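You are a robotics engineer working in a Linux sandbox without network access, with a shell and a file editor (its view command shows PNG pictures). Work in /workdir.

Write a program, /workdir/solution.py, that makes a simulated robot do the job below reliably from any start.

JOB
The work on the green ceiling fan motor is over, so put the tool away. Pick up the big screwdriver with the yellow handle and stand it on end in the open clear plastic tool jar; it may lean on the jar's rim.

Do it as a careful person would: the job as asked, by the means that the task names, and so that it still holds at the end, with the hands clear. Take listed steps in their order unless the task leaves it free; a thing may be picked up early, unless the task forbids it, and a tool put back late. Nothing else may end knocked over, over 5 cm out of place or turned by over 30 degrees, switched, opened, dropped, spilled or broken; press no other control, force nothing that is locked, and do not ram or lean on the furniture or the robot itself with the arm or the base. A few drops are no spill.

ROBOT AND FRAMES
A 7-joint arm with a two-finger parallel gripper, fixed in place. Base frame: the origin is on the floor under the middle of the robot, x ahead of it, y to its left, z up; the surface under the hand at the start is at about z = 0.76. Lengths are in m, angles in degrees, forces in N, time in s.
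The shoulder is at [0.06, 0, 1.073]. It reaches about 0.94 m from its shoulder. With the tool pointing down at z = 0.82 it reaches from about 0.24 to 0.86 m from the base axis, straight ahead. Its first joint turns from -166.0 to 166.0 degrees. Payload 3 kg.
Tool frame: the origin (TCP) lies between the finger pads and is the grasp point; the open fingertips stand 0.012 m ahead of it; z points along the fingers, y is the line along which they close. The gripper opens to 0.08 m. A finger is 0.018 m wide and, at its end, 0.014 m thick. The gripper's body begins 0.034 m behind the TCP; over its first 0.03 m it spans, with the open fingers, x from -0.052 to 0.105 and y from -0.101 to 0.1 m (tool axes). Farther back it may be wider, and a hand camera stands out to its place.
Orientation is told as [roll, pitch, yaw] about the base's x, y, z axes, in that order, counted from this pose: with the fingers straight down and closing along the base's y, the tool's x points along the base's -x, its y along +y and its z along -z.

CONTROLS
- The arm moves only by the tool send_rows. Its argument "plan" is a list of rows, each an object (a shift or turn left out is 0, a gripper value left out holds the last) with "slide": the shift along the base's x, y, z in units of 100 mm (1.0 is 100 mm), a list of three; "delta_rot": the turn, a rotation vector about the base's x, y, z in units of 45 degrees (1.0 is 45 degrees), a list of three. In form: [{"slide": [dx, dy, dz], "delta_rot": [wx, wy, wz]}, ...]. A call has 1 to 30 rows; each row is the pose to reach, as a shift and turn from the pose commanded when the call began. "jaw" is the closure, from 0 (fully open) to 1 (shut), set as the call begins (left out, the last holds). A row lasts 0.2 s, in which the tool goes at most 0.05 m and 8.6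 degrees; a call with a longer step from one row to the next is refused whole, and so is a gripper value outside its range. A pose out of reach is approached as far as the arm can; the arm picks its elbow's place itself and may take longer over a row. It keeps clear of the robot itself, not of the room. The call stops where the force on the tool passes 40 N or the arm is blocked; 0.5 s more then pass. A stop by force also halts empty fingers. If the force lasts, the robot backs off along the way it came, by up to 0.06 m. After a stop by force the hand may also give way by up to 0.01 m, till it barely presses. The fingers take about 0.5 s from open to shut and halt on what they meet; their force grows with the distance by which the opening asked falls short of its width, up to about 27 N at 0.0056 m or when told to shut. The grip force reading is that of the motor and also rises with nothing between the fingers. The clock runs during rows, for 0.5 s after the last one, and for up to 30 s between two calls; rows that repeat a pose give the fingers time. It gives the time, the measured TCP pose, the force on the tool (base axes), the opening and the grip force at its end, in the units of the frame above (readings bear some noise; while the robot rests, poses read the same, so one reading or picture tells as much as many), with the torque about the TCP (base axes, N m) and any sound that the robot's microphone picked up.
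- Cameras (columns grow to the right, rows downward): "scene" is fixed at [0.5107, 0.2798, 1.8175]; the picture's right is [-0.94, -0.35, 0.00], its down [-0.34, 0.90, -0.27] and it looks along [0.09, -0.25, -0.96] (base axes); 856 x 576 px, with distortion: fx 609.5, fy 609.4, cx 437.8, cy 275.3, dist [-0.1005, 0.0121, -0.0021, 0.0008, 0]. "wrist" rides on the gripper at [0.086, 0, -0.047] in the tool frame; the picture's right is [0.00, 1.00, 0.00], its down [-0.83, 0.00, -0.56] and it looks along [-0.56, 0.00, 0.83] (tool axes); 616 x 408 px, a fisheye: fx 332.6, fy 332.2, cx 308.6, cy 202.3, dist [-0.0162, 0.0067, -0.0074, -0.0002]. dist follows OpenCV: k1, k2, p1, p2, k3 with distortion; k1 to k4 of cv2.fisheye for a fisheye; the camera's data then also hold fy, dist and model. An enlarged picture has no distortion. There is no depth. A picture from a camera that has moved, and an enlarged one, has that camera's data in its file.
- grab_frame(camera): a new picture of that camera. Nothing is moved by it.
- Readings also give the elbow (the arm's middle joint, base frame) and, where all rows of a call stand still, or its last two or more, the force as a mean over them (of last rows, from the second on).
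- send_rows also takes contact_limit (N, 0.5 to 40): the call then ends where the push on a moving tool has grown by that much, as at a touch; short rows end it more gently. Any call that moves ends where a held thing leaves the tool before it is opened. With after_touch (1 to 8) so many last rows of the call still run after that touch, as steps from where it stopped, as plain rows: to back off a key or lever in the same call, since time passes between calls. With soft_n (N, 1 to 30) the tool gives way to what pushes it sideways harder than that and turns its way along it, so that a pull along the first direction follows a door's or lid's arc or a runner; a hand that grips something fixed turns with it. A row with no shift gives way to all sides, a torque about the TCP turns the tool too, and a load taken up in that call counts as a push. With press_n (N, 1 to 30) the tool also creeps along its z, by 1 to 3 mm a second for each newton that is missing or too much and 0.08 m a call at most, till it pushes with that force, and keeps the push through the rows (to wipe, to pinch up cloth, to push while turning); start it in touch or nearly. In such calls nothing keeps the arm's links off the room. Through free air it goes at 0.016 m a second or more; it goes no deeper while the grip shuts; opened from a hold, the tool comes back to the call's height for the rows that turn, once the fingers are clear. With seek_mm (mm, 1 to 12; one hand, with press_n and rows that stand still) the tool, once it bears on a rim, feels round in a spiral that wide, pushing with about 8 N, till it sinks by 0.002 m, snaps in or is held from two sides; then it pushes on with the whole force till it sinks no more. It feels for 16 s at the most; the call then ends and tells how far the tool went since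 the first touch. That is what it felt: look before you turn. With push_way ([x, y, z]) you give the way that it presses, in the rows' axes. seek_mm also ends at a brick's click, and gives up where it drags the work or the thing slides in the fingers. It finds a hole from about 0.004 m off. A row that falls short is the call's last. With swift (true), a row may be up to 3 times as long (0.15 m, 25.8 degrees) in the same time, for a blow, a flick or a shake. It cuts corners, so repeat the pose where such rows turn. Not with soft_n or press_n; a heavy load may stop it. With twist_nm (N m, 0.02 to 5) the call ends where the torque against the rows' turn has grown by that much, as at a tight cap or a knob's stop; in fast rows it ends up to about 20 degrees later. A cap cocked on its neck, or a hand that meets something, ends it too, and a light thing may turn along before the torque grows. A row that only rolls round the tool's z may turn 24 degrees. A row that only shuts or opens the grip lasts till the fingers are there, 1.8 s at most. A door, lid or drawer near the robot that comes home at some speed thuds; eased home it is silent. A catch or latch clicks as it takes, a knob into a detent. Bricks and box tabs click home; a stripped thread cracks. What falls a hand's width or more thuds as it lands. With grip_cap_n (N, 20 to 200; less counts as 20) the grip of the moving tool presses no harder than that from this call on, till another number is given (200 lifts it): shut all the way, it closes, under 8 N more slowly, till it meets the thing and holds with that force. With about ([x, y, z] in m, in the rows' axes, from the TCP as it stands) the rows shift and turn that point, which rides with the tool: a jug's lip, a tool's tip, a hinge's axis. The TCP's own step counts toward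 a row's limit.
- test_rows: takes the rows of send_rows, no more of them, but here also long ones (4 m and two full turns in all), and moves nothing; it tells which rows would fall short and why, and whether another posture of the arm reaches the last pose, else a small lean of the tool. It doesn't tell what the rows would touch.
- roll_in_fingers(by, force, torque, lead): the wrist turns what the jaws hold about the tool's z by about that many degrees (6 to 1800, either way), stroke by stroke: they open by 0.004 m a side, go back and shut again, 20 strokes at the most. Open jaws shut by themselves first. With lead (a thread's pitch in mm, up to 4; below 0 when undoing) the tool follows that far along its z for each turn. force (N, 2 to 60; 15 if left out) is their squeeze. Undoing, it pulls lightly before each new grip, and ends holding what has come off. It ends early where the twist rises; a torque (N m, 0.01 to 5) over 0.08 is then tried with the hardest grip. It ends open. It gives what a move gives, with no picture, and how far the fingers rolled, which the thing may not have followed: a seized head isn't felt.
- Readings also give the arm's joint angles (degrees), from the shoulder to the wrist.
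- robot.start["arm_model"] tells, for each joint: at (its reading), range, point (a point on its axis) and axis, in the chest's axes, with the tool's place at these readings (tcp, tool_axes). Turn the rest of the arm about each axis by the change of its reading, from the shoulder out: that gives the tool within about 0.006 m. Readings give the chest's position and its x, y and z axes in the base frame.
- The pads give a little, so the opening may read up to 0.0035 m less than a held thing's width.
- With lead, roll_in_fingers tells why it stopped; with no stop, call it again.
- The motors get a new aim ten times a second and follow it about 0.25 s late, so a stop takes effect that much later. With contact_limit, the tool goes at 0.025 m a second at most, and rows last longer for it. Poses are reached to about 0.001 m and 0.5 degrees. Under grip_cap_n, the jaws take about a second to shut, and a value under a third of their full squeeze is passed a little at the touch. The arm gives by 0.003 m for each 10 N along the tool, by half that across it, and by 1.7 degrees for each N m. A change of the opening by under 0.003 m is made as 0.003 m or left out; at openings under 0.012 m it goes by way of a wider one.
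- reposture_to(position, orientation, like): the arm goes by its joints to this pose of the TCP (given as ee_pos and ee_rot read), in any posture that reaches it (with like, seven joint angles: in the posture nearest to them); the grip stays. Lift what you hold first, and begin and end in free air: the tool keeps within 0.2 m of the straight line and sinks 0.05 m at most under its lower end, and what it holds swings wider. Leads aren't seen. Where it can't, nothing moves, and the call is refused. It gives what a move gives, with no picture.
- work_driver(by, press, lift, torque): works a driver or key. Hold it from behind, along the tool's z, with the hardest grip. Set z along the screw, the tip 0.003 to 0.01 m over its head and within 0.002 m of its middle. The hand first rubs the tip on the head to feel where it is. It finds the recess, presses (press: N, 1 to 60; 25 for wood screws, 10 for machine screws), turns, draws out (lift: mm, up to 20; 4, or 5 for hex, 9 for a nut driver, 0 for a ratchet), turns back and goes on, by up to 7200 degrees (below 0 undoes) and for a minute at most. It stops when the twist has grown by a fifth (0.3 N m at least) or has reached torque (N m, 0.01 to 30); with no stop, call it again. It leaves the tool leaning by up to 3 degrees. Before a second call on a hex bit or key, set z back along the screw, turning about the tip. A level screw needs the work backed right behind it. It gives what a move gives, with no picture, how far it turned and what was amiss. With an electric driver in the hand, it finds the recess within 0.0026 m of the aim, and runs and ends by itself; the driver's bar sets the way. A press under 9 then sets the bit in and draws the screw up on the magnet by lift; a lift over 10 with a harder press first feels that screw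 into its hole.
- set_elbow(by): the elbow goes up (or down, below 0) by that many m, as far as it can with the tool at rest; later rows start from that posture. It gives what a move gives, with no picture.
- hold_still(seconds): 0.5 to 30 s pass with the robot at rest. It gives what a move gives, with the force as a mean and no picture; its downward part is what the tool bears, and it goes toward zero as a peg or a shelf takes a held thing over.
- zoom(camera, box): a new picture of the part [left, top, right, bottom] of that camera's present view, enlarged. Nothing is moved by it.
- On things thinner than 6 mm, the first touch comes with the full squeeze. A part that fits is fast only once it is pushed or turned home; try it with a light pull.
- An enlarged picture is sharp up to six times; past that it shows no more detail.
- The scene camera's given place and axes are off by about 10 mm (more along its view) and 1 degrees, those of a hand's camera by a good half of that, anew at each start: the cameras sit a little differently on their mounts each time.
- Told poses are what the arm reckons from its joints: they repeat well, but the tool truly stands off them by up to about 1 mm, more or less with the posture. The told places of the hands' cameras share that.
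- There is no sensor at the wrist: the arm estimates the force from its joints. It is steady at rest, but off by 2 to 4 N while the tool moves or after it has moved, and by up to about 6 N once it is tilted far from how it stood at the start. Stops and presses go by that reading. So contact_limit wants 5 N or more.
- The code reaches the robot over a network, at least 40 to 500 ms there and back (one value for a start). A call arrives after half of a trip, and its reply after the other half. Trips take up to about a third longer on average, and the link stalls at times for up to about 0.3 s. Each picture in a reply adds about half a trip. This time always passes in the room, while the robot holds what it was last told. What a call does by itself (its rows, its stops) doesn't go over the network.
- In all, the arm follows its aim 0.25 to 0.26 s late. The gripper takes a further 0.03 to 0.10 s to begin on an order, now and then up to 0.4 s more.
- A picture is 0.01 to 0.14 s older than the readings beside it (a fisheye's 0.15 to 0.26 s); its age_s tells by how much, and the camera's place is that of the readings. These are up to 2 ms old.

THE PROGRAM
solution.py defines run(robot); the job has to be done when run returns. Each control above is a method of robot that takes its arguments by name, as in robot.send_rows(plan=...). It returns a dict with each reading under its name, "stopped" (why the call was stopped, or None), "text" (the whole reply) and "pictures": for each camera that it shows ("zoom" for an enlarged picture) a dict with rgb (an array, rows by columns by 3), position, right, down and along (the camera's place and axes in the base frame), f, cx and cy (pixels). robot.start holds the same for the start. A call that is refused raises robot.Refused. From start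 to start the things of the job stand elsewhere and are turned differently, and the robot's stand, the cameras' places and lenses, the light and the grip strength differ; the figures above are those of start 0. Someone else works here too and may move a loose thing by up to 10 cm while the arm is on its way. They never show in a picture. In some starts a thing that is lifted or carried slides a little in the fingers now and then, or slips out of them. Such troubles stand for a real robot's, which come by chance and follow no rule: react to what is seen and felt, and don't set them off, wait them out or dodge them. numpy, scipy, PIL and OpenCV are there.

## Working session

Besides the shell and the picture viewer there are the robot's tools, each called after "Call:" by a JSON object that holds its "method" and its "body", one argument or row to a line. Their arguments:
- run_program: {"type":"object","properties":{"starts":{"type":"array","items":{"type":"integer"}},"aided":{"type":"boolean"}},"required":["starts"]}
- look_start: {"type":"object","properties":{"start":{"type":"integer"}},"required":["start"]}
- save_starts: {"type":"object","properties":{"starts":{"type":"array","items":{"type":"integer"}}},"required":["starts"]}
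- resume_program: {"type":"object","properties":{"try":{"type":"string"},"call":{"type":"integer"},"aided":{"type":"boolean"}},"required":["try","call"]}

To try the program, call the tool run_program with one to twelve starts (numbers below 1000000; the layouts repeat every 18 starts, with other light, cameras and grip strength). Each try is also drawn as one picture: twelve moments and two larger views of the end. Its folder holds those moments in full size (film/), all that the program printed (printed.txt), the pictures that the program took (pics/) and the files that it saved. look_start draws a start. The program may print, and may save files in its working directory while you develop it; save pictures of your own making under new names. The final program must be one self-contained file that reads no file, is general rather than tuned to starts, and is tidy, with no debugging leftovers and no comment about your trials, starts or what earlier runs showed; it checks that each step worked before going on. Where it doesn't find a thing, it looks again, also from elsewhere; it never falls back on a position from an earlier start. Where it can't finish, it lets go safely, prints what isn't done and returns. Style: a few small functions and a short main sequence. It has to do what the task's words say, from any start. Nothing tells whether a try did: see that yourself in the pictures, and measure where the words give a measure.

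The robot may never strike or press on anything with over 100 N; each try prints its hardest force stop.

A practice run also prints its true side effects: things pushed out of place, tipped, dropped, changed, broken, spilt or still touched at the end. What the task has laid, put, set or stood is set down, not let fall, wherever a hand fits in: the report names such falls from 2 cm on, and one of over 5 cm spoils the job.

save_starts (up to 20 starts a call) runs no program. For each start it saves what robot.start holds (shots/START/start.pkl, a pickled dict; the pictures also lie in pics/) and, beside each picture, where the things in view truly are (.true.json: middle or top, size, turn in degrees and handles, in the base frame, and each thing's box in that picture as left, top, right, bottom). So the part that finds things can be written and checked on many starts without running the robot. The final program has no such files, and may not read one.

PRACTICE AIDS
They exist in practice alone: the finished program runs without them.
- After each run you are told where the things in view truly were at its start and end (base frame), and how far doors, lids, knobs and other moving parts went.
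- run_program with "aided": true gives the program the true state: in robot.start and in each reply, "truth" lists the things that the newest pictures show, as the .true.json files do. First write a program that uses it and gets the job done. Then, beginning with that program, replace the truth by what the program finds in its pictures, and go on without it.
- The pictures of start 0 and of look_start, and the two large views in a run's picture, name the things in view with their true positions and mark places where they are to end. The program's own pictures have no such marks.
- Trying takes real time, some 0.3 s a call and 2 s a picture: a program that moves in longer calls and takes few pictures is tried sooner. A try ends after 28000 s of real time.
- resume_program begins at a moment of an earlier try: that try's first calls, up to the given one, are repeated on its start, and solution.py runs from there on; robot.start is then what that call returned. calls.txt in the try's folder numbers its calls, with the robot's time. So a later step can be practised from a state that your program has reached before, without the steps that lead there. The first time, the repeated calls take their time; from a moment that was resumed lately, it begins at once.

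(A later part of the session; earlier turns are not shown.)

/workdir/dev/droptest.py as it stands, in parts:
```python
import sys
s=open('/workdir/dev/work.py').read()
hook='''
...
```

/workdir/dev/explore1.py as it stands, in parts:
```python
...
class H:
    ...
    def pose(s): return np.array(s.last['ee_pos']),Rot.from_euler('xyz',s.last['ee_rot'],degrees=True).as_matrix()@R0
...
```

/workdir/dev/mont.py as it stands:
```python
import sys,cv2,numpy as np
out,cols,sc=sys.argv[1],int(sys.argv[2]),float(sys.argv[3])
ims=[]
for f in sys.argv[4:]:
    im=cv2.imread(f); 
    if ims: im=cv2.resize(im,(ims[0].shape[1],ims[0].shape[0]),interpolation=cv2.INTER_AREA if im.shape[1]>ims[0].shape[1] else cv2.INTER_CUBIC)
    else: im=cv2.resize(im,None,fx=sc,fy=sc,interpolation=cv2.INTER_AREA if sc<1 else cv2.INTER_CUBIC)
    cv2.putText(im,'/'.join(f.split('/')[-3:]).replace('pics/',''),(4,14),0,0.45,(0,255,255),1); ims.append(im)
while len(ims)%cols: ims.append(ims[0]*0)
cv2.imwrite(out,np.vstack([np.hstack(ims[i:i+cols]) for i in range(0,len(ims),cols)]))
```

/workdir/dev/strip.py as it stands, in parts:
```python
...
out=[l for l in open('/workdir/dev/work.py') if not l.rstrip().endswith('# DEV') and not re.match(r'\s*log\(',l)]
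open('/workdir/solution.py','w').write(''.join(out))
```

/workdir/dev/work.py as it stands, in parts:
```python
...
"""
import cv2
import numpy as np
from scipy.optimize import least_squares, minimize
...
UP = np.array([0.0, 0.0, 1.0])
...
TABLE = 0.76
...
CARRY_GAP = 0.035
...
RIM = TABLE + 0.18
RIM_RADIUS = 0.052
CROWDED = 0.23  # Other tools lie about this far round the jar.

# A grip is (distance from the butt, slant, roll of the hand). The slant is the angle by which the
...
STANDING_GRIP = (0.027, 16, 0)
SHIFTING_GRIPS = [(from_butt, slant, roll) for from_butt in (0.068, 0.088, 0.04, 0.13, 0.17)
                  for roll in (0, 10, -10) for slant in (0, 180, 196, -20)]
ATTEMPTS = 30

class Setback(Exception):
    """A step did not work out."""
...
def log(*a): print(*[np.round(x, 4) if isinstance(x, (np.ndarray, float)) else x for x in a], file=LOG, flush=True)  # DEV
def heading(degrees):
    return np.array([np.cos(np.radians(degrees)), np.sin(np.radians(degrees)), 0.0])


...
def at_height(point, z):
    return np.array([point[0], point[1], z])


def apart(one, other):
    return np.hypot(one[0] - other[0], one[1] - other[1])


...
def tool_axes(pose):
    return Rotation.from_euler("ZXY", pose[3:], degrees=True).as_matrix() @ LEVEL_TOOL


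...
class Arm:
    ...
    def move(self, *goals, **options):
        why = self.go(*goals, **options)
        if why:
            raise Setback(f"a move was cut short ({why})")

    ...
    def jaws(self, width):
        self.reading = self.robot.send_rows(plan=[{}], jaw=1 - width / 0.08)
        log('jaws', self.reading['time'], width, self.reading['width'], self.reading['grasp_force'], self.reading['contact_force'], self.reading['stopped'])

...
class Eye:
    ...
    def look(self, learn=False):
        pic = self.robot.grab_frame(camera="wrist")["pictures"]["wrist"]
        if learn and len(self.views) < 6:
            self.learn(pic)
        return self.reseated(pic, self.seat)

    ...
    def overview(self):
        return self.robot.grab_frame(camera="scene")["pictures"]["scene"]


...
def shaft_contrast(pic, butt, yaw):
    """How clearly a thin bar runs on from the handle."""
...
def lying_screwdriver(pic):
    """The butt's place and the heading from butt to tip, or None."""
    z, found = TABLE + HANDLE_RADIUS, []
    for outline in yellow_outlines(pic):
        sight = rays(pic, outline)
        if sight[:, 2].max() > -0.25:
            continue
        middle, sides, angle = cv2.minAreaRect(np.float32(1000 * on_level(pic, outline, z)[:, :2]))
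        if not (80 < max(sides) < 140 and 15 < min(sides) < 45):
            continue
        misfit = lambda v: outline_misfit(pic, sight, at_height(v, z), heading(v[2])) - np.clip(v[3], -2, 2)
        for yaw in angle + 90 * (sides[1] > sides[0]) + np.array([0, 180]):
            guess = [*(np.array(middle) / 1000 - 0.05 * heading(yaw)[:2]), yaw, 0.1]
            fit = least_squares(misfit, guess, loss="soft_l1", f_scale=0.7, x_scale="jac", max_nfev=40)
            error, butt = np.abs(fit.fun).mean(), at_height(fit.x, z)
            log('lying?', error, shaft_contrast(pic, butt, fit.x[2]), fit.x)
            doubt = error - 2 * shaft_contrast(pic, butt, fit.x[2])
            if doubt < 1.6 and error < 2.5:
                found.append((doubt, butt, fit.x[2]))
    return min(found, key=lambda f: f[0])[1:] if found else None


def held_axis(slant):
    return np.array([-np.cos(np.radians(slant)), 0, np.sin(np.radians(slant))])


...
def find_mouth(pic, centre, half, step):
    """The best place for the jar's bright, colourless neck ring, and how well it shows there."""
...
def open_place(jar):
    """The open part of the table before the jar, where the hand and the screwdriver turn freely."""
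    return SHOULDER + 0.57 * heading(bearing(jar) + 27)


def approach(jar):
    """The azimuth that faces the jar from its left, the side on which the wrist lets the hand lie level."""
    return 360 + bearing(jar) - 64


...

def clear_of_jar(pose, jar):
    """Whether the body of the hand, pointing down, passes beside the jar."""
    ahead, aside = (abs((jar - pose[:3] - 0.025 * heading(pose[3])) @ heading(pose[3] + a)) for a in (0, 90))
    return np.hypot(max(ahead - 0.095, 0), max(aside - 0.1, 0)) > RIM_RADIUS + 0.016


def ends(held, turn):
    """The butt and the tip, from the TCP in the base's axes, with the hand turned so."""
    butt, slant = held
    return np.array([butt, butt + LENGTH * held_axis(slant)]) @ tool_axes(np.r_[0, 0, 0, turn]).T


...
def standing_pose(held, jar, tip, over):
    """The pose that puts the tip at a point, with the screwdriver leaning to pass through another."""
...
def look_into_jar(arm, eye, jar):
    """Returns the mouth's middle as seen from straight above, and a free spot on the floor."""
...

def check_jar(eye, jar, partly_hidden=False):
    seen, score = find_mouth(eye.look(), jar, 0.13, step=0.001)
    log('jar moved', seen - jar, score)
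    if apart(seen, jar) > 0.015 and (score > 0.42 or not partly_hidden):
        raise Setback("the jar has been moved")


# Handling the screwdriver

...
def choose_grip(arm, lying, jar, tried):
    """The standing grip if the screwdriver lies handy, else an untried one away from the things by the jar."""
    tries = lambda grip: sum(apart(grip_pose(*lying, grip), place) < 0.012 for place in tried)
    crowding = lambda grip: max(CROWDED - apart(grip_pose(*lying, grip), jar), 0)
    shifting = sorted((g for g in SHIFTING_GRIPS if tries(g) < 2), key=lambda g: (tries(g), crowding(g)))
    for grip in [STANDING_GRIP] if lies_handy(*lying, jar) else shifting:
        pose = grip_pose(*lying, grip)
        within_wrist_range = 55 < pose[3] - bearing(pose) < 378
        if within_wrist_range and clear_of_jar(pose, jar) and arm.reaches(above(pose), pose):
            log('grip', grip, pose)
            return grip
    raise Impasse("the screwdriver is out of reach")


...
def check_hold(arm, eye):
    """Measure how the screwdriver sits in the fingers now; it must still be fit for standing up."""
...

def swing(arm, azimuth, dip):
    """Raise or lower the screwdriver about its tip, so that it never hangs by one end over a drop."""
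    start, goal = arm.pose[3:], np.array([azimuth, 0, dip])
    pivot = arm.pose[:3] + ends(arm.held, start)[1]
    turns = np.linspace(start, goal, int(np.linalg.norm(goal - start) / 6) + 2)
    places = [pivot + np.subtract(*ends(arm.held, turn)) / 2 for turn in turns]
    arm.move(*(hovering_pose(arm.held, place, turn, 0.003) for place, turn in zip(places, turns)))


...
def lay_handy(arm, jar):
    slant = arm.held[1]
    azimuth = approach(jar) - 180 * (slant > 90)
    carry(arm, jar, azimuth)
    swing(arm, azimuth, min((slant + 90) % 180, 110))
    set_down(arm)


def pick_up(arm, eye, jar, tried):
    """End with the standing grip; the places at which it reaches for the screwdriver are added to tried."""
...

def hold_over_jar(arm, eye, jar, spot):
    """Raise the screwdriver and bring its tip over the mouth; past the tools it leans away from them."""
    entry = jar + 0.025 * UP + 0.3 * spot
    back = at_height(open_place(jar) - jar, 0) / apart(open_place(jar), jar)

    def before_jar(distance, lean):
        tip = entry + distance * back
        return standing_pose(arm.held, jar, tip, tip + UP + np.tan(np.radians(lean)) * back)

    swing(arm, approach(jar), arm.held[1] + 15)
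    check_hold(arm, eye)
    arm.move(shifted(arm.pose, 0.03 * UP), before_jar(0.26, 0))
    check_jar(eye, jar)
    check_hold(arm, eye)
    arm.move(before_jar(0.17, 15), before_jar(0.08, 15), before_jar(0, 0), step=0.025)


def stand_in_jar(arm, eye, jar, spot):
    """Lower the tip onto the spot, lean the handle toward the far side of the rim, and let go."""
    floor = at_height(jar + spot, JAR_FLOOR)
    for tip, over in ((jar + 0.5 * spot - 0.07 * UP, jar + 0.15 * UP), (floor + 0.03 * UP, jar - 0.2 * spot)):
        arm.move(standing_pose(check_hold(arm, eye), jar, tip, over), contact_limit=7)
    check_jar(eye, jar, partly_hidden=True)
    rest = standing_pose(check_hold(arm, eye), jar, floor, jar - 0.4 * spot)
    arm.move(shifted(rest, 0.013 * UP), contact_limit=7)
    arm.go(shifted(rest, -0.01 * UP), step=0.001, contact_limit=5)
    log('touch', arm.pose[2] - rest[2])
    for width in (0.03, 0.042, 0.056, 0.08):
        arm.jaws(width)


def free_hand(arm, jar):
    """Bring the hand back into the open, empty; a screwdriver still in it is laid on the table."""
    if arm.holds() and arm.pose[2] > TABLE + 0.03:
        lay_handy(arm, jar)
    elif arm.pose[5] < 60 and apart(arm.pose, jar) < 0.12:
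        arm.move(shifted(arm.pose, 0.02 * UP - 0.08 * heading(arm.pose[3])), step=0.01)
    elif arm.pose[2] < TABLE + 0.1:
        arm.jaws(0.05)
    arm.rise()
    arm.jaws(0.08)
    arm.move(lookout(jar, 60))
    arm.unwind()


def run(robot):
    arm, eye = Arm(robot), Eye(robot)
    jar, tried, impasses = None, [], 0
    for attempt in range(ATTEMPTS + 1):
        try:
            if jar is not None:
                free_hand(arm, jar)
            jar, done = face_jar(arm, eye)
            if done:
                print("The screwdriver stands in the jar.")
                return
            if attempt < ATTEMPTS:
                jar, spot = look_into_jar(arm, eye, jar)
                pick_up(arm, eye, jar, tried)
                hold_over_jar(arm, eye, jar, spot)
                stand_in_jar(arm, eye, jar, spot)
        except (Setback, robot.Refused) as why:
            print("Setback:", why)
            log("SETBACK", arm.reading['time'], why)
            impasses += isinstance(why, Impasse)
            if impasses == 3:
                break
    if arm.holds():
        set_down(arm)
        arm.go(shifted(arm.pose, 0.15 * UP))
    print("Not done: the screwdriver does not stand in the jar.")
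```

```bash
cd /workdir && python3 - <<'P'
import re,glob,numpy as np
M=[]
for d in sorted(glob.glob('runs/0[23]*_*')):
    try: L=open(d+'/log.txt').read().split('\n')
    except: continue
    i=0
    while i<len(L)-1:
        if L[i].startswith('lying?') and L[i+1].startswith('lying?'):
            a,b=[[float(x) for x in l.split()[1:3]] for l in L[i:i+2]]
            da,db=a[0]-2*a[1],b[0]-2*b[1]
            if min(da,db)<1.6: M.append((abs(da-db),min(da,db),d[5:],a,b))
            i+=2
        else: i+=1
M.sort()
print(len(M))
for m in M[:22]: print(round(m[0],2),round(m[1],2),*m[2:])
P
```

```text
830
0.03 0.98 030_start153 [0.9762, 0.0] [1.0015, 0.0]
0.05 1.28 030_start153 [1.3799, 0.027304411] [1.4493, 0.085232735]
0.38 0.96 030_start153 [0.9618, 0.0] [1.4003, 0.029631376]
0.39 0.87 027_start121 [1.2622, 0.0038855076] [0.8679, 0.0]
0.43 0.66 028_start142 [1.0934, 0.0] [0.662, 0.0]
0.45 0.69 027_start135 [1.1367, 0.0] [0.6902, 0.0]
0.45 0.86 027_start135 [0.86, 0.0] [1.3089, 0.0]
0.45 0.69 020_start135 [1.1349, 0.0] [0.685, 0.0]
0.46 0.82 028_start142 [0.8207, 0.0] [1.28, 0.0019955635]
0.46 0.71 028_start120 [1.1658, 0.0] [0.7072, 0.0]
0.47 0.69 027_start120 [1.1612, 0.0] [0.6881, 0.0]
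0.49 0.66 020_start136 [1.1446, 0.0] [0.6586, 0.0]
0.49 0.86 030_start153 [0.8589, 0.0] [1.3485, 0.0]
0.49 0.8 027_start120 [0.799, 0.0] [1.3094, 0.009856939]
0.49 0.83 020_start135 [0.8272, 0.0] [1.3305, 0.004435301]
0.5 0.67 020_start136 [1.173, 0.0] [0.6726, 0.0]
0.5 0.62 030_start153 [1.1241, 0.0] [0.623, 0.0]
0.5 1.11 030_start153 [1.2969, 0.093432665] [1.6112, 0.0]
0.5 0.81 027_start131 [0.8116, 0.0] [1.387, 0.036218405]
0.5 0.68 020_start136 [1.1864, 0.0] [0.6834, 0.0]
0.5 0.82 028_start120 [0.8163, 0.0] [1.32, 0.0]
0.5 0.66 020_start136 [1.1614, 0.0] [0.6569, 0.0]
```

```bash
cd /workdir && cp dev/work.py dev/work_v4.py && python3 - <<'P'
s=open('dev/work.py').read()
def rep(old,new,cnt=1):
    global s
    assert old in s, old
    s=s.replace(old,new,cnt)
def block(a,b,new):
    global s
    s=s[:s.index(a)]+new+s[s.index(b)+0 if False else s.index(b,s.index(a)):]

rep('''SHIFTING_GRIPS = [(from_butt, slant, roll) for from_butt in (0.068, 0.088, 0.04, 0.13, 0.17)
                  for roll in (0, 10, -10) for slant in (0, 180, 196, -20)]
''','''HANDLE_GRIPS = list(product((0.068, 0.088, 0.04), (0, 180, 196, -20), (0, 10, -10)))
SHAFT_GRIPS = list(product((0.13, 0.17, 0.215), (180, 196), (0, 10, -10)))
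''')
rep('''import cv2
''','''from itertools import product

import cv2
''')
block('        for yaw in angle + 90 * (sides[1]','def held_axis','''        ways = []
        for yaw in angle + 90 * (sides[1] > sides[0]) + np.array([0, 180]):
            guess = [*(np.array(middle) / 1000 - 0.05 * heading(yaw)[:2]), yaw, 0.1]
            fit = least_squares(misfit, guess, loss="soft_l1", f_scale=0.7, x_scale="jac", max_nfev=40)
            error, butt = np.abs(fit.fun).mean(), at_height(fit.x, z)
            log('lying?', error, shaft_contrast(pic, butt, fit.x[2]), fit.x)
            ways.append((error - 2 * shaft_contrast(pic, butt, fit.x[2]), error, butt, fit.x[2]))
        (doubt, error, butt, yaw), reverse = sorted(ways, key=lambda way: way[0])
        if doubt < min(1.6, reverse[0] - 0.2) and error < 2.5:
            found.append((doubt, butt, yaw))
    return min(found, key=lambda f: f[0])[1:] if found else None


''')
block('def clear_of_jar','def ends','''def clear_of_jar(pose, jar):
    """Whether the body of the hand, pointing down, passes beside the jar with its lower and its upper part."""
    middles = pose[:3] + np.array([[0.025, 0, -0.04], [0.015, 0, -0.17]]) @ tool_axes(pose).T
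    ahead, aside = (abs((jar - middles) @ heading(pose[3] + a)) for a in (0, 90))
    return np.hypot(np.maximum(ahead - 0.095, 0), np.maximum(aside - 0.1, 0)).min() > RIM_RADIUS + 0.016


''')
block('def check_jar','# Handling the','''def check_jar(pic, expected):
    """The jar may be hidden, but it must not show clearly at another place."""
    seen, score = find_mouth(pic, expected, 0.13, step=0.001)
    log('jar moved', seen - expected, score)
    if score > CLEARLY_SEEN and apart(seen, expected) > 0.015:
        raise Setback("the jar has been moved")


''')
rep('''RIM_RADIUS = 0.052
''','''RIM_RADIUS = 0.052
CLEARLY_SEEN = 0.42
''')
rep('''    shifting = sorted((g for g in SHIFTING_GRIPS if tries(g) < 2), key=lambda g: (tries(g), crowding(g)))
''','''    shifting = [grip for grip in HANDLE_GRIPS + SHAFT_GRIPS if tries(grip) < 2]
    shifting.sort(key=lambda grip: (tries(grip), round(crowding(grip), 2), abs(grip[2])))
''')
rep('''def swing(arm, azimuth, dip):''','''def swing(arm, azimuth, dip, gap):''')
rep('''place, turn, 0.003) for place''','''place, turn, gap) for place''')
rep('''    swing(arm, azimuth, min((slant + 90) % 180, 110))''','''    swing(arm, azimuth, min((slant + 90) % 180, 110), CARRY_GAP)''')
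block('def hold_over_jar','def stand_in_jar','''def hold_over_jar(arm, jar, spot):
    """Bring the tip over the mouth, rising late and leaning toward the open table, away from the other tools."""
    entry = jar + 0.3 * spot
    back = at_height(open_place(jar) - jar, 0) / apart(open_place(jar), jar)
    tips = [at_height(entry + distance * back, z) for distance, z in
            ((0.32, TABLE + CARRY_GAP), (0.1, RIM + 0.025), (0, RIM + 0.025))]
    arm.move(*(standing_pose(arm.held, jar, tip, tip + UP + 0.27 * back) for tip in tips), step=0.025)


''')
rep('''    check_jar(eye, jar, partly_hidden=True)''','''    check_jar(eye.look(), jar)''')
rep('''def free_hand(arm, jar):''','''def put_away(arm, eye, jar, tried):
    jar, spot = look_into_jar(arm, eye, jar)
    in_overview, score = find_mouth(eye.overview(), jar, 0.13, step=0.001)
    pick_up(arm, eye, jar, tried)
    swing(arm, approach(jar), arm.held[1] + 15, gap=0.003)
    check_hold(arm, eye)
    if score > CLEARLY_SEEN:
        check_jar(eye.overview(), in_overview)
    hold_over_jar(arm, jar, spot)
    stand_in_jar(arm, eye, jar, spot)


def free_hand(arm, jar):''')
rep('''                jar, spot = look_into_jar(arm, eye, jar)
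                pick_up(arm, eye, jar, tried)
                hold_over_jar(arm, eye, jar, spot)
                stand_in_jar(arm, eye, jar, spot)
''','''                put_away(arm, eye, jar, tried)
''')
open('dev/work.py','w').write(s)
P
python3 -m pyflakes dev/work.py 2>/dev/null; python3 -c "
import ast;ast.parse(open('/workdir/dev/work.py').read())"; cp dev/work.py solution.py; awk '$2>284 && $2<310' runs/030_start153/calls.txt; diff dev/work_v4.py dev/work.py | wc -l
```

```text
165 285.6 s send_rows
166 286.9 s send_rows
167 289.2 s send_rows
168 291.9 s reposture_to
169 292.1 s grab_frame
170 295.1 s send_rows
171 295.3 s grab_frame
172 298.1 s send_rows
173 300.8 s send_rows
174 301.0 s grab_frame
175 301.4 s zoom
176 305.1 s send_rows
177 305.4 s grab_frame
178 305.7 s grab_frame
179 306.8 s send_rows
180 309.3 s send_rows
181 309.5 s grab_frame
107
```

Call:
{"method": "resume_program", "body": {
  "try": "030_start153",
  "call": 171
}}

```text
start 153: the program ran to its end; ended at 366 s after 43 calls; force stops 0; side effects: none; picture: runs/031_start153/film.png
truly, at the start (base frame, m): yellow screwdriver middle [0.686, 0.39, 0.772], turned -97.0 degrees; plastic jar middle [0.815, 0.067, 0.85], turned -90.0 degrees
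truly, at the end (base frame, m): yellow screwdriver middle [0.822, 0.061, 0.875], turned 65.0 degrees; plastic jar middle [0.816, 0.067, 0.85], turned -90.0 degrees; small screwdriver middle [0.792, 0.248, 0.765], turned 64.0 degrees; green screwdriver middle [0.825, 0.069, 0.814], turned 103.0 degrees; cover screw middle [0.892, 0.308, 0.801], turned -90.0 degrees; centre punch middle [0.81, 0.065, 0.802], turned 104.0 degrees; big spanner middle [0.796, 0.148, 0.766], turned -178.0 degrees; small spanner middle [0.831, 0.185, 0.762], turned 138.0 degrees; brown wire middle [0.885, 0.416, 0.828]; blue pliers middle [0.671, 0.072, 0.766], turned -159.0 degrees; yellow wire middle [0.893, 0.417, 0.828]; cover screw middle [0.821, 0.437, 0.801], turned -90.0 degrees; old bearing middle [0.782, 0.075, 0.769], turned -90.0 degrees; blue pliers handle middle [0.686, 0.06, 0.766], turned to 0.0 degrees (shut 0.0, open 32.0); ring spanner middle [0.884, 0.191, 0.767], turned -62.0 degrees; wire connector middle [0.786, 0.045, 0.772], turned -90.0 degrees
truly, parts that move: blue pliers handle turns from 0 (shut) to 32 (open) degrees: 0 at the start, 0 to 0 on the way, 0 at the end; green motor shaft turns from 0 (shut) to 360 (open) degrees: -0 at the start, -0 to -0 on the way, -0 at the end; red pliers handle turns from 0 (shut) to 32 (open) degrees: -0 at the start, -0 to -0 on the way, -0 at the end
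The screwdriver stands in the jar.
```

```bash
cd /workdir && grep -E "^(go|jaws|grip|jar moved|held|SETB)" runs/031_start153/log.txt | cut -c1-235 | tail -42
```

```text
go 299.3 [  0.7028   0.2373   1.12   301.0559   0.      40.    ] [ 0.0007  0.0003 -0.0002 -0.1324 -0.0644  0.1   ] w 0.08 F [0.6, -0.4, -1.1] q [33.5, 23.5, -1.3, 87.1, -51.0, 77.8, -73.4] None
go 301.9 [  0.7717   0.1432   1.04   300.9763   0.      40.    ] [ 0.0001 -0.0002 -0.0003  0.0237  0.      0.    ] w 0.08 F [0.4, -2.0, 2.3] q [25.3, 30.6, -5.1, 88.2, -53.8, 63.8, -73.6] None
go 304.6 [  0.7948   0.1046   1.04   300.9763   0.      40.    ] [ 0.0001 -0.0003 -0.0004  0.0237  0.      0.1   ] w 0.08 F [-0.2, -0.2, 3.1] q [22.1, 32.2, -6.2, 86.1, -53.8, 60.8, -76.5] None
go 309.3 [  0.4826   0.2982   1.18   301.1876   0.      85.    ] [-0.0002  0.0002  0.      0.1213  0.0996 -0.1   ] w 0.08 F [1.3, -2.1, -0.6] q [30.3, -8.0, 6.3, 111.5, -4.3, 76.9, -83.7] None
grip (0.027, 16, 0) [  0.5979   0.232    0.7755 304.4964   0.     106.    ]
go 312.7 [  0.5979   0.232    1.01   304.4964   0.      88.    ] [ 0.0005 -0.0002 -0.0001 -0.3925  0.0999 -0.2   ] w 0.08 F [-1.1, 0.5, 0.6] q [23.4, 9.8, 0.4, 115.4, -2.7, 54.4, -98.7] None
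go 315.4 [  0.5963   0.2343   0.8555 305.1435   0.     106.    ] [ 0.0005 -0.0001  0.0005 -0.0435  0.     -0.2   ] w 0.08 F [0.7, -1.2, 0.2] q [16.2, 26.3, 4.5, 115.9, 19.4, 43.6, -119.5] None
jaws 317.0 0.0448 0.045 0.1 [-1.4, -0.6, -1.7] None
go 318.1 [  0.5957   0.2348   0.8255 305.1213   0.     106.    ] [-0.0001 -0.0001  0.0002 -0.0213  0.     -0.3   ] w 0.045 F [-0.8, -0.7, -0.9] q [15.9, 29.8, 5.1, 115.8, 19.8, 40.3, -120.4] None
go 321.2 [  0.5957   0.2348   0.7755 305.1213   0.     106.    ] [ 0.0003  0.0001  0.0005 -0.0213  0.     -0.3   ] w 0.045 F [-1.7, -0.3, 0.0] q [15.3, 36.2, 6.0, 114.2, 20.3, 35.6, -121.8] None
jaws 322.9 0 0.0225 36.9 [0.2, 0.3, -1.1] None
held [28.1433 -3.2275 -4.1272 15.8376] from butt 28.2013 fill 0.9717
go 327.1 [  0.498    0.3674   0.9734 301.1876   0.      30.8376] [-0.0003  0.0004  0.0001 -0.0157  0.1021 -0.1377] w 0.0225 F [-0.5, -2.3, 0.6] q [74.5, 26.9, -21.2, 106.1, -44.3, 81.1, -47.4] None
held [29.1734 -3.0322 -4.3908 15.6016] from butt 29.2794 fill 0.9613
jar moved [0. 0. 0.] 0.68314266
go 333.4 [  0.779    0.1162   1.1721 301.1876   4.924    1.2991] [ 0.0007  0.0002  0.0002  0.0621  0.043  -0.1403] w 0.0225 F [0.6, -2.8, 2.3] q [55.9, 33.9, -41.7, 89.3, -74.3, 69.3, -59.8] None
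held [26.0198 -2.7728 -3.4911 13.7589] from butt 26.1035 fill 0.9597
go 338.9 [  0.8163   0.0701   1.088  301.1876   4.4545  15.8446] [-0.0002 -0.0001  0.     -0.1471  0.2545  0.0915] w 0.0225 F [0.2, -1.4, 1.1] q [44.0, 37.6, -36.2, 87.1, -64.3, 56.6, -63.0] None
held [25.5213 -2.9193 -3.4684 13.7651] from butt 25.6136 fill 0.9651
go 343.8 [  0.801    0.0471   1.003  301.1876  15.7341  21.0117] [ 0.     -0.0001  0.0003 -0.0485  0.1605 -0.0351] w 0.0225 F [-1.0, -0.8, 0.2] q [43.0, 38.5, -37.1, 96.4, -69.1, 45.0, -42.6] None
jar moved [0.11  0.021 0.   ] 0.20865513
held [25.2622 -3.1016 -3.1787 13.8008] from butt 25.2911 fill 0.9651
go 346.3 [  0.8017   0.0487   0.9869 301.1876  15.2514  20.8327] [-0.     -0.0001  0.0003  0.1972  0.1887 -0.2849] w 0.0225 F [0.9, -0.7, 0.7] q [43.9, 40.9, -38.2, 95.9, -68.4, 44.3, -41.7] None
go 350.3 [  0.8017   0.0487   0.9639 301.1876  15.2514  20.8327] [ 0.0004 -0.0002  0.0121  0.0491  0.3398 -0.1417] w 0.0225 F [0.7, -2.3, 2.3] q [43.6, 42.0, -37.9, 95.7, -68.5, 44.0, -40.6] stopped in row 16: the force on the tool cha
jaws 351.4 0.03 0.0295 0.0 [0.1, -2.2, 2.6] None
jaws 352.5 0.042 0.0415 0.1 [0.3, -2.3, 2.5] None
jaws 353.6 0.056 0.0555 0.1 [0.2, -2.3, 2.6] None
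jaws 354.7 0.08 0.0795 0.1 [0.0, -2.4, 2.5] None
go 357.5 [  0.7606   0.1169   0.996  301.2367  15.5913  20.6909] [-0.0001  0.0006 -0.0004  0.0079 -0.2989  0.3432] w 0.0795 F [0.3, -2.7, 1.9] q [50.8, 36.1, -35.9, 100.3, -67.0, 51.9, -40.9] None
go 358.6 [  0.7606   0.1169   1.01   301.2367  15.5913  20.6909] [ 0.0001  0.0003 -0.0005 -0.0888 -0.3348  0.3687] w 0.0795 F [1.6, -1.4, 2.0] q [51.0, 34.7, -36.0, 100.4, -66.9, 52.5, -42.2] None
jaws 359.5 0.08 0.0795 0.1 [1.5, -1.1, 2.1] None
go 362.6 [  0.4837   0.2966   1.18   300.9763   0.      60.    ] [-0.0001  0.0003 -0.0002  0.1243 -0.1736  0.1998] w 0.0795 F [0.1, -0.7, 0.2] q [64.8, -5.0, -18.4, 109.7, -30.3, 84.8, -69.1] None
go 365.8 [  0.7028   0.2373   1.12   301.0559   0.      40.    ] [-0.0001  0.0002 -0.0006 -0.0384 -0.3221  0.0989] w 0.0795 F [1.0, -2.1, 1.7] q [55.5, 25.7, -29.1, 88.2, -40.0, 72.1, -78.3] None
```

```bash
cd /workdir && cat > dev/droptest.py <<'E'
import sys
s=open('/workdir/dev/work.py').read()
hook='''
_hold=hold_over_jar; _n=[0]; _eye=[]
_Eye=Eye
def Eye(robot):
    _eye.append(_Eye(robot)); return _eye[0]
def hold_over_jar(arm, jar, spot):
    if _n[0]>=%s: return _hold(arm, jar, spot)
    eye=_eye[0]
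    rng=np.random.default_rng(int(arm.robot.start["pictures"]["scene"]["rgb"].sum())+_n[0])
    W=[arm.pose]
    move=arm.move
    arm.move=lambda *g,**k: W.extend(g)
    _hold(arm,jar,spot)
    arm.move=move
    t=rng.uniform(*%s); k=int(t); goal=W[k]+(t-k)*(W[k+1]-W[k])
    _n[0]+=1
    arm.move(*W[1:k+1],goal,step=0.025)
    tip=goal[:3]+ends(arm.held,goal[3:])[1]
    arm.jaws(0.027); arm.jaws(0)
    free_hand(arm,jar)
    l=lying_screwdriver(eye.look()) or lying_screwdriver(eye.overview())
    print("DROP t %%.2f d %%.3f h %%.2f ->"%%(t,apart(tip,jar),tip[2]-TABLE), l and (np.round((l[0]-jar)[:2],2).tolist(),round(l[1])))
    raise Setback("test drop")
''' % (sys.argv[1],sys.argv[2])
open('/workdir/solution.py','w').write(s.replace("ATTEMPTS = 30","ATTEMPTS = 16").replace('print("Setback:", why)','print("Setback:", str(why)[:50]) if "test" not in str(why) else 0')+hook)
E
python3 dev/droptest.py 4 "(0,2.99)"; python3 -c "import ast;ast.parse(open('/workdir/solution.py').read())"
```

```text
(no output)
```

Call:
{"method": "run_program", "body": {
  "starts": [144,146,147,148,151,141,120,134]
}}

```text
start 144: the program ran to its end; ended at 160 s after 102 calls; force stops 0; side effects: none; picture: runs/032_start144/film.png
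truly, at the start (base frame, m): yellow screwdriver middle [0.596, 0.272, 0.772], turned -40.0 degrees; plastic jar middle [0.815, -0.033, 0.85], turned -90.0 degrees
truly, at the end (base frame, m): yellow screwdriver middle [0.799, -0.011, 0.921], turned -50.0 degrees; plastic jar middle [0.816, -0.033, 0.85], turned -90.0 degrees; green screwdriver middle [0.825, -0.03, 0.814], turned 103.0 degrees; small screwdriver middle [0.792, 0.148, 0.765], turned 64.0 degrees; cover screw middle [0.892, 0.208, 0.801], turned -90.0 degrees; centre punch middle [0.81, -0.035, 0.802], turned 104.0 degrees; big spanner middle [0.796, 0.047, 0.766], turned -177.0 degrees; small spanner middle [0.831, 0.085, 0.762], turned 138.0 degrees; ring spanner middle [0.884, 0.091, 0.767], turned -62.0 degrees; cover screw middle [0.821, 0.337, 0.801], turned -90.0 degrees; old bearing middle [0.782, -0.025, 0.769], turned -90.0 degrees; blue pliers middle [0.671, -0.028, 0.766], turned -159.0 degrees; blue pliers handle middle [0.686, -0.04, 0.766], turned to 0.0 degrees (shut 0.0, open 32.0); hex screw middle [0.897, 0.182, 0.764], turned 145.0 degrees; small washer middle [0.897, 0.157, 0.761], turned -30.0 degrees; green motor shaft middle [0.893, 0.292, 0.794], turned to -0.0 degrees (shut 0.0, open 360.0)
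truly, parts that move: blue pliers handle turns from 0 (shut) to 32 (open) degrees: 0 at the start, 0 to 0 on the way, 0 at the end; green motor shaft turns from 0 (shut) to 360 (open) degrees: -0 at the start, -0 to -0 on the way, -0 at the end; red pliers handle turns from 0 (shut) to 32 (open) degrees: -0 at the start, -0 to -0 on the way, -0 at the end
Setback: a move was cut short (stopped in row 5: the held t
Setback: a move was cut short (stopped in row 8: the held t
DROP t 2.58 d 0.047 h 0.20 -> ([-0.04, 0.07], 299)
The screwdriver stands in the jar.

start 146: the program ran to its end; ended at 98 s after 55 calls; force stops 0; side effects: none; picture: runs/032_start146/film.png
truly, at the start (base frame, m): yellow screwdriver middle [0.622, 0.338, 0.772], turned -81.0 degrees; plastic jar middle [0.815, 0.117, 0.85], turned -90.0 degrees; pry bar middle [0.558, 0.012, 0.767], turned -162.0 degrees
truly, at the end (base frame, m): yellow screwdriver middle [0.787, 0.139, 0.914], turned -26.0 degrees; plastic jar middle [0.816, 0.117, 0.85], turned -90.0 degrees; green screwdriver middle [0.826, 0.12, 0.814], turned 103.0 degrees; small screwdriver middle [0.792, 0.298, 0.765], turned 64.0 degrees; centre punch middle [0.81, 0.115, 0.802], turned 104.0 degrees; big spanner middle [0.796, 0.197, 0.766], turned -177.0 degrees; cover screw middle [0.892, 0.358, 0.801], turned -90.0 degrees; small spanner middle [0.831, 0.235, 0.762], turned 138.0 degrees; blue pliers middle [0.671, 0.122, 0.766], turned -159.0 degrees; old bearing middle [0.782, 0.125, 0.769], turned -90.0 degrees; ring spanner middle [0.884, 0.241, 0.767], turned -62.0 degrees; blue pliers handle middle [0.686, 0.11, 0.766], turned to 0.0 degrees (shut 0.0, open 32.0); wire connector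 middle [0.785, 0.095, 0.772], turned -90.0 degrees; cover screw middle [0.821, 0.487, 0.801], turned -90.0 degrees; hex nut middle [0.852, 0.131, 0.767], turned -40.0 degrees; hex screw middle [0.897, 0.332, 0.764], turned 145.0 degrees
truly, parts that move: blue pliers handle turns from 0 (shut) to 32 (open) degrees: 0 at the start, 0 to 0 on the way, 0 at the end; green motor shaft turns from 0 (shut) to 360 (open) degrees: -0 at the start, -0 to -0 on the way, -0 at the end; red pliers handle turns from 0 (shut) to 32 (open) degrees: -0 at the start, -0 to -0 on the way, -0 at the end
DROP t 2.80 d 0.024 h 0.20 -> None
The screwdriver stands in the jar.

start 147: the program ran to its end; ended at 490 s after 256 calls; force stops 1, the hardest at 40 N; side effects: none; picture: runs/032_start147/film.png
truly, at the start (base frame, m): yellow screwdriver middle [0.697, 0.404, 0.772], turned -65.0 degrees; plastic jar middle [0.865, 0.067, 0.85], turned -90.0 degrees
truly, at the end (base frame, m): yellow screwdriver middle [0.869, 0.063, 0.875], turned 65.0 degrees; plastic jar middle [0.866, 0.067, 0.85], turned -90.0 degrees; green screwdriver middle [0.875, 0.069, 0.814], turned 103.0 degrees; small screwdriver middle [0.842, 0.248, 0.765], turned 64.0 degrees; cover screw middle [0.942, 0.308, 0.801], turned -90.0 degrees; centre punch middle [0.86, 0.065, 0.802], turned 104.0 degrees; big spanner middle [0.846, 0.147, 0.766], turned -177.0 degrees; small spanner middle [0.881, 0.185, 0.762], turned 138.0 degrees; brown wire middle [0.935, 0.416, 0.828]; yellow wire middle [0.943, 0.417, 0.828]; blue pliers middle [0.721, 0.072, 0.766], turned -159.0 degrees; cover screw middle [0.871, 0.437, 0.801], turned -90.0 degrees; old bearing middle [0.832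, 0.075, 0.769], turned -90.0 degrees; ring spanner middle [0.934, 0.191, 0.767], turned -62.0 degrees; blue pliers handle middle [0.736, 0.06, 0.766], turned to 0.0 degrees (shut 0.0, open 32.0); hex screw middle [0.947, 0.282, 0.764], turned 145.0 degrees
truly, parts that move: blue pliers handle turns from 0 (shut) to 32 (open) degrees: 0 at the start, 0 to 0 on the way, 0 at the end; green motor shaft turns from 0 (shut) to 360 (open) degrees: -0 at the start, -0 to -0 on the way, -0 at the end; red pliers handle turns from 0 (shut) to 32 (open) degrees: -0 at the start, -0 to -0 on the way, -0 at the end
DROP t 1.85 d 0.134 h 0.18 -> ([-0.3, 0.28], 321)
DROP t 1.74 d 0.158 h 0.16 -> ([-0.36, 0.29], 323)
DROP t 0.37 d 0.441 h 0.01 -> ([-0.47, 0.01], 87)
DROP t 1.03 d 0.315 h 0.04 -> ([-0.06, 0.31], 222)
The screwdriver stands in the jar.

start 148: the program ran to its end; ended at 269 s after 158 calls; force stops 0; side effects: none; picture: runs/032_start148/film.png
truly, at the start (base frame, m): yellow screwdriver middle [0.529, 0.31, 0.772], turned -141.0 degrees; plastic jar middle [0.815, 0.067, 0.85], turned -90.0 degrees; pry bar middle [0.558, -0.037, 0.767], turned -162.0 degrees; red pliers handle middle [0.668, -0.003, 0.773], turned to -0.0 degrees (shut 0.0, open 32.0); red pliers middle [0.66, 0.02, 0.77], turned -179.0 degrees; blue pliers handle middle [0.686, 0.06, 0.766], turned to 0.0 degrees (shut 0.0, open 32.0); blue pliers middle [0.671, 0.072, 0.766], turned -159.0 degrees
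truly, at the end (base frame, m): yellow screwdriver middle [0.795, 0.085, 0.922], turned -40.0 degrees; plastic jar middle [0.816, 0.067, 0.85], turned -90.0 degrees; small screwdriver middle [0.792, 0.248, 0.765], turned 64.0 degrees; cover screw middle [0.892, 0.308, 0.801], turned -90.0 degrees; green screwdriver middle [0.826, 0.07, 0.814], turned 104.0 degrees; brown wire middle [0.885, 0.416, 0.828]; big spanner middle [0.796, 0.147, 0.766], turned -177.0 degrees; cover screw middle [0.821, 0.437, 0.801], turned -90.0 degrees; yellow wire middle [0.893, 0.417, 0.828]; centre punch middle [0.81, 0.065, 0.802], turned 103.0 degrees; small spanner middle [0.831, 0.185, 0.762], turned 138.0 degrees; blue pliers middle [0.671, 0.072, 0.766], turned -158.0 degrees; ring spanner middle [0.884, 0.191, 0.767], turned -62.0 degrees; old bearing middle [0.782, 0.075, 0.769], turned -90.0 degrees; green motor shaft middle [0.893, 0.392, 0.794], turned to -0.0 degrees (shut 0.0, open 360.0); blue pliers handle middle [0.686, 0.06, 0.766], turned to 0.0 degrees (shut 0.0, open 32.0)
truly, parts that move: red pliers handle turns from 0 (shut) to 32 (open) degrees: -0 at the start, -0 to -0 on the way, -0 at the end; blue pliers handle turns from 0 (shut) to 32 (open) degrees: 0 at the start, 0 to 0 on the way, 0 at the end; green motor shaft turns from 0 (shut) to 360 (open) degrees: -0 at the start, -0 to -0 on the way, -0 at the end
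DROP t 1.65 d 0.180 h 0.15 -> ([-0.36, 0.31], 328)
DROP t 0.26 d 0.438 h 0.01 -> ([-0.19, -0.01], 83)
DROP t 2.61 d 0.043 h 0.20 -> ([-0.08, 0.15], 307)
The screwdriver stands in the jar.

start 151: the program ran to its end; ended at 547 s after 354 calls; force stops 0; side effects: none; picture: runs/032_start151/film.png
truly, at the start (base frame, m): yellow screwdriver middle [0.643, 0.348, 0.772], turned -43.0 degrees; plastic jar middle [0.865, 0.017, 0.85], turned -90.0 degrees
truly, at the end (base frame, m): yellow screwdriver middle [0.853, 0.042, 0.921], turned -81.0 degrees; plastic jar middle [0.866, 0.017, 0.85], turned -90.0 degrees; small screwdriver middle [0.842, 0.198, 0.765], turned 64.0 degrees; green screwdriver middle [0.874, 0.019, 0.814], turned 103.0 degrees; cover screw middle [0.942, 0.258, 0.801], turned -90.0 degrees; big spanner middle [0.846, 0.097, 0.766], turned -177.0 degrees; centre punch middle [0.86, 0.015, 0.802], turned 104.0 degrees; brown wire middle [0.935, 0.366, 0.828]; small spanner middle [0.881, 0.135, 0.762], turned 138.0 degrees; yellow wire middle [0.943, 0.367, 0.828]; blue pliers middle [0.721, 0.022, 0.766], turned -159.0 degrees; blue pliers handle middle [0.736, 0.01, 0.766], turned to 0.0 degrees (shut 0.0, open 32.0); old bearing middle [0.832, 0.025, 0.769], turned -90.0 degrees; ring spanner middle [0.934, 0.141, 0.767], turned -62.0 degrees; green motor shaft middle [0.943, 0.342, 0.794], turned to -0.0 degrees (shut 0.0, open 360.0); green fan motor middle [0.943, 0.342, 0.79], turned -90.0 degrees
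truly, parts that move: blue pliers handle turns from 0 (shut) to 32 (open) degrees: 0 at the start, 0 to 0 on the way, 0 at the end; green motor shaft turns from 0 (shut) to 360 (open) degrees: -0 at the start, -0 to -0 on the way, -0 at the end; red pliers handle turns from 0 (shut) to 32 (open) degrees: -0 at the start, -0 to -0 on the way, -0 at the end
Setback: a move was cut short (stopped in row 5: the held t
DROP t 0.08 d 0.490 h 0.00 -> ([-0.14, 0.15], 134)
Setback: a move was cut short (stopped in row 6: the held t
Setback: a move was cut short (stopped in row 15: the held 
DROP t 1.06 d 0.310 h 0.04 -> ([-0.38, 0.41], 316)
Setback: a move was cut short (stopped in row 7: the held t
Setback: a move was cut short (stopped in row 15: the held 
Setback: a move was cut short (stopped in row 5: the held t
Setback: a move was cut short (stopped in row 8: the held t
DROP t 2.90 d 0.016 h 0.20 -> None
The screwdriver stands in the jar.

start 141: the program ran to its end; ended at 390 s after 258 calls; force stops 0; side effects: none; picture: runs/032_start141/film.png
truly, at the start (base frame, m): yellow screwdriver middle [0.552, 0.399, 0.772], turned -53.0 degrees; plastic jar middle [0.815, 0.067, 0.85], turned -90.0 degrees
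truly, at the end (base frame, m): yellow screwdriver middle [0.821, 0.063, 0.876], turned 73.0 degrees; plastic jar middle [0.815, 0.067, 0.85], turned -90.0 degrees; green screwdriver middle [0.825, 0.069, 0.814], turned 103.0 degrees; small screwdriver middle [0.792, 0.248, 0.765], turned 64.0 degrees; centre punch middle [0.81, 0.065, 0.802], turned 104.0 degrees; cover screw middle [0.892, 0.308, 0.801], turned -90.0 degrees; big spanner middle [0.796, 0.147, 0.766], turned -177.0 degrees; small spanner middle [0.831, 0.185, 0.762], turned 138.0 degrees; brown wire middle [0.885, 0.416, 0.828]; ring spanner middle [0.884, 0.191, 0.767], turned -62.0 degrees; old bearing middle [0.781, 0.075, 0.769], turned -90.0 degrees; blue pliers middle [0.671, 0.072, 0.766], turned -159.0 degrees; cover screw middle [0.821, 0.437, 0.801], turned -90.0 degrees; blue pliers handle middle [0.686, 0.06, 0.766], turned to 0.0 degrees (shut 0.0, open 32.0); wire connector middle [0.785, 0.045, 0.772], turned -90.0 degrees; hex screw middle [0.897, 0.282, 0.764], turned 145.0 degrees
truly, parts that move: blue pliers handle turns from 0 (shut) to 32 (open) degrees: 0 at the start, 0 to 0 on the way, 0 at the end; green motor shaft turns from 0 (shut) to 360 (open) degrees: -0 at the start, -0 to -0 on the way, -0 at the end; red pliers handle turns from 0 (shut) to 32 (open) degrees: -0 at the start, -0 to -0 on the way, -0 at the end
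DROP t 0.99 d 0.324 h 0.03 -> ([-0.2, 0.49], 266)
DROP t 1.48 d 0.218 h 0.12 -> ([-0.38, 0.29], 355)
DROP t 0.29 d 0.435 h 0.01 -> ([-0.33, 0.07], 70)
DROP t 0.67 d 0.373 h 0.02 -> ([-0.55, 0.32], 353)
The screwdriver stands in the jar.

start 120: the program ran to its end; ended at 452 s after 261 calls; force stops 0; side effects: none; picture: runs/032_start120/film.png
truly, at the start (base frame, m): yellow screwdriver middle [0.617, 0.369, 0.772], turned -92.0 degrees; plastic jar middle [0.815, 0.067, 0.85], turned -90.0 degrees
truly, at the end (base frame, m): yellow screwdriver middle [0.822, 0.063, 0.875], turned 71.0 degrees; plastic jar middle [0.816, 0.067, 0.85], turned -90.0 degrees; small screwdriver middle [0.792, 0.248, 0.765], turned 64.0 degrees; green screwdriver middle [0.825, 0.069, 0.814], turned 103.0 degrees; cover screw middle [0.892, 0.308, 0.801], turned -90.0 degrees; centre punch middle [0.81, 0.065, 0.802], turned 104.0 degrees; big spanner middle [0.796, 0.147, 0.766], turned -177.0 degrees; small spanner middle [0.831, 0.185, 0.762], turned 138.0 degrees; blue pliers middle [0.671, 0.072, 0.766], turned -159.0 degrees; cover screw middle [0.821, 0.437, 0.801], turned -90.0 degrees; old bearing middle [0.782, 0.075, 0.769], turned -90.0 degrees; ring spanner middle [0.884, 0.191, 0.767], turned -62.0 degrees; blue pliers handle middle [0.686, 0.06, 0.766], turned to 0.0 degrees (shut 0.0, open 32.0); hex screw middle [0.897, 0.282, 0.764], turned 145.0 degrees; wire connector middle [0.785, 0.045, 0.772], turned -90.0 degrees; green motor shaft middle [0.893, 0.392, 0.794], turned to -0.0 degrees (shut 0.0, open 360.0)
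truly, parts that move: blue pliers handle turns from 0 (shut) to 32 (open) degrees: 0 at the start, 0 to 0 on the way, 0 at the end; green motor shaft turns from 0 (shut) to 360 (open) degrees: -0 at the start, -0 to -0 on the way, -0 at the end; red pliers handle turns from 0 (shut) to 32 (open) degrees: -0 at the start, -0 to -0 on the way, -0 at the end
DROP t 1.18 d 0.282 h 0.07 -> ([-0.36, 0.52], 312)
DROP t 1.20 d 0.279 h 0.07 -> ([-0.51, 0.19], 320)
DROP t 0.66 d 0.376 h 0.02 -> ([-0.54, 0.41], 317)
DROP t 1.16 d 0.287 h 0.06 -> ([-0.33, 0.35], 294)
The screwdriver stands in the jar.

start 134: the program ran to its end; ended at 183 s after 102 calls; force stops 0; side effects: none; picture: runs/032_start134/film.png
truly, at the start (base frame, m): yellow screwdriver middle [0.535, 0.47, 0.772], turned 170.0 degrees; plastic jar middle [0.815, 0.067, 0.85], turned -90.0 degrees
truly, at the end (base frame, m): yellow screwdriver middle [0.827, 0.092, 0.922], turned -106.0 degrees; plastic jar middle [0.815, 0.067, 0.85], turned -91.0 degrees; small screwdriver middle [0.792, 0.248, 0.765], turned 64.0 degrees; green screwdriver middle [0.823, 0.069, 0.814], turned 101.0 degrees; cover screw middle [0.892, 0.308, 0.801], turned -90.0 degrees; big spanner middle [0.796, 0.147, 0.766], turned -177.0 degrees; centre punch middle [0.809, 0.065, 0.802], turned 103.0 degrees; brown wire middle [0.885, 0.416, 0.828]; small spanner middle [0.831, 0.185, 0.762], turned 138.0 degrees; yellow wire middle [0.893, 0.417, 0.828]; cover screw middle [0.821, 0.437, 0.801], turned -90.0 degrees; blue pliers middle [0.671, 0.072, 0.766], turned -159.0 degrees; ring spanner middle [0.884, 0.191, 0.767], turned -62.0 degrees; old bearing middle [0.781, 0.075, 0.769], turned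 -91.0 degrees; blue pliers handle middle [0.686, 0.06, 0.766], turned to 0.0 degrees (shut 0.0, open 32.0); green motor shaft middle [0.893, 0.392, 0.794], turned to -0.0 degrees (shut 0.0, open 360.0)
truly, parts that move: blue pliers handle turns from 0 (shut) to 32 (open) degrees: 0 at the start, 0 to 0 on the way, 0 at the end; green motor shaft turns from 0 (shut) to 360 (open) degrees: -0 at the start, -0 to -0 on the way, -0 at the end; red pliers handle turns from 0 (shut) to 32 (open) degrees: -0 at the start, -0 to -0 on the way, -0 at the end
DROP t 1.15 d 0.288 h 0.06 -> ([-0.34, 0.46], 288)
DROP t 2.76 d 0.028 h 0.21 -> None
The screwdriver stands in the jar.
```

```bash
cd /workdir && for s in 144 146 148 151 134; do grep "standing?" runs/032_start$s/log.txt | tail -1; done; python3 dev/mont.py /tmp/m2.png 2 1.0 $(ls runs/032_start144/pics/*_wrist.png | tail -2) $(ls runs/032_start134/pics/*_wrist.png | tail -1) $(ls runs/030_start144/pics/*_wrist.png | tail -1)
```

```text
standing? 0.013181399
standing? 0.015787598
standing? 0.016
standing? 0.014181399
standing? 0.014990699
```

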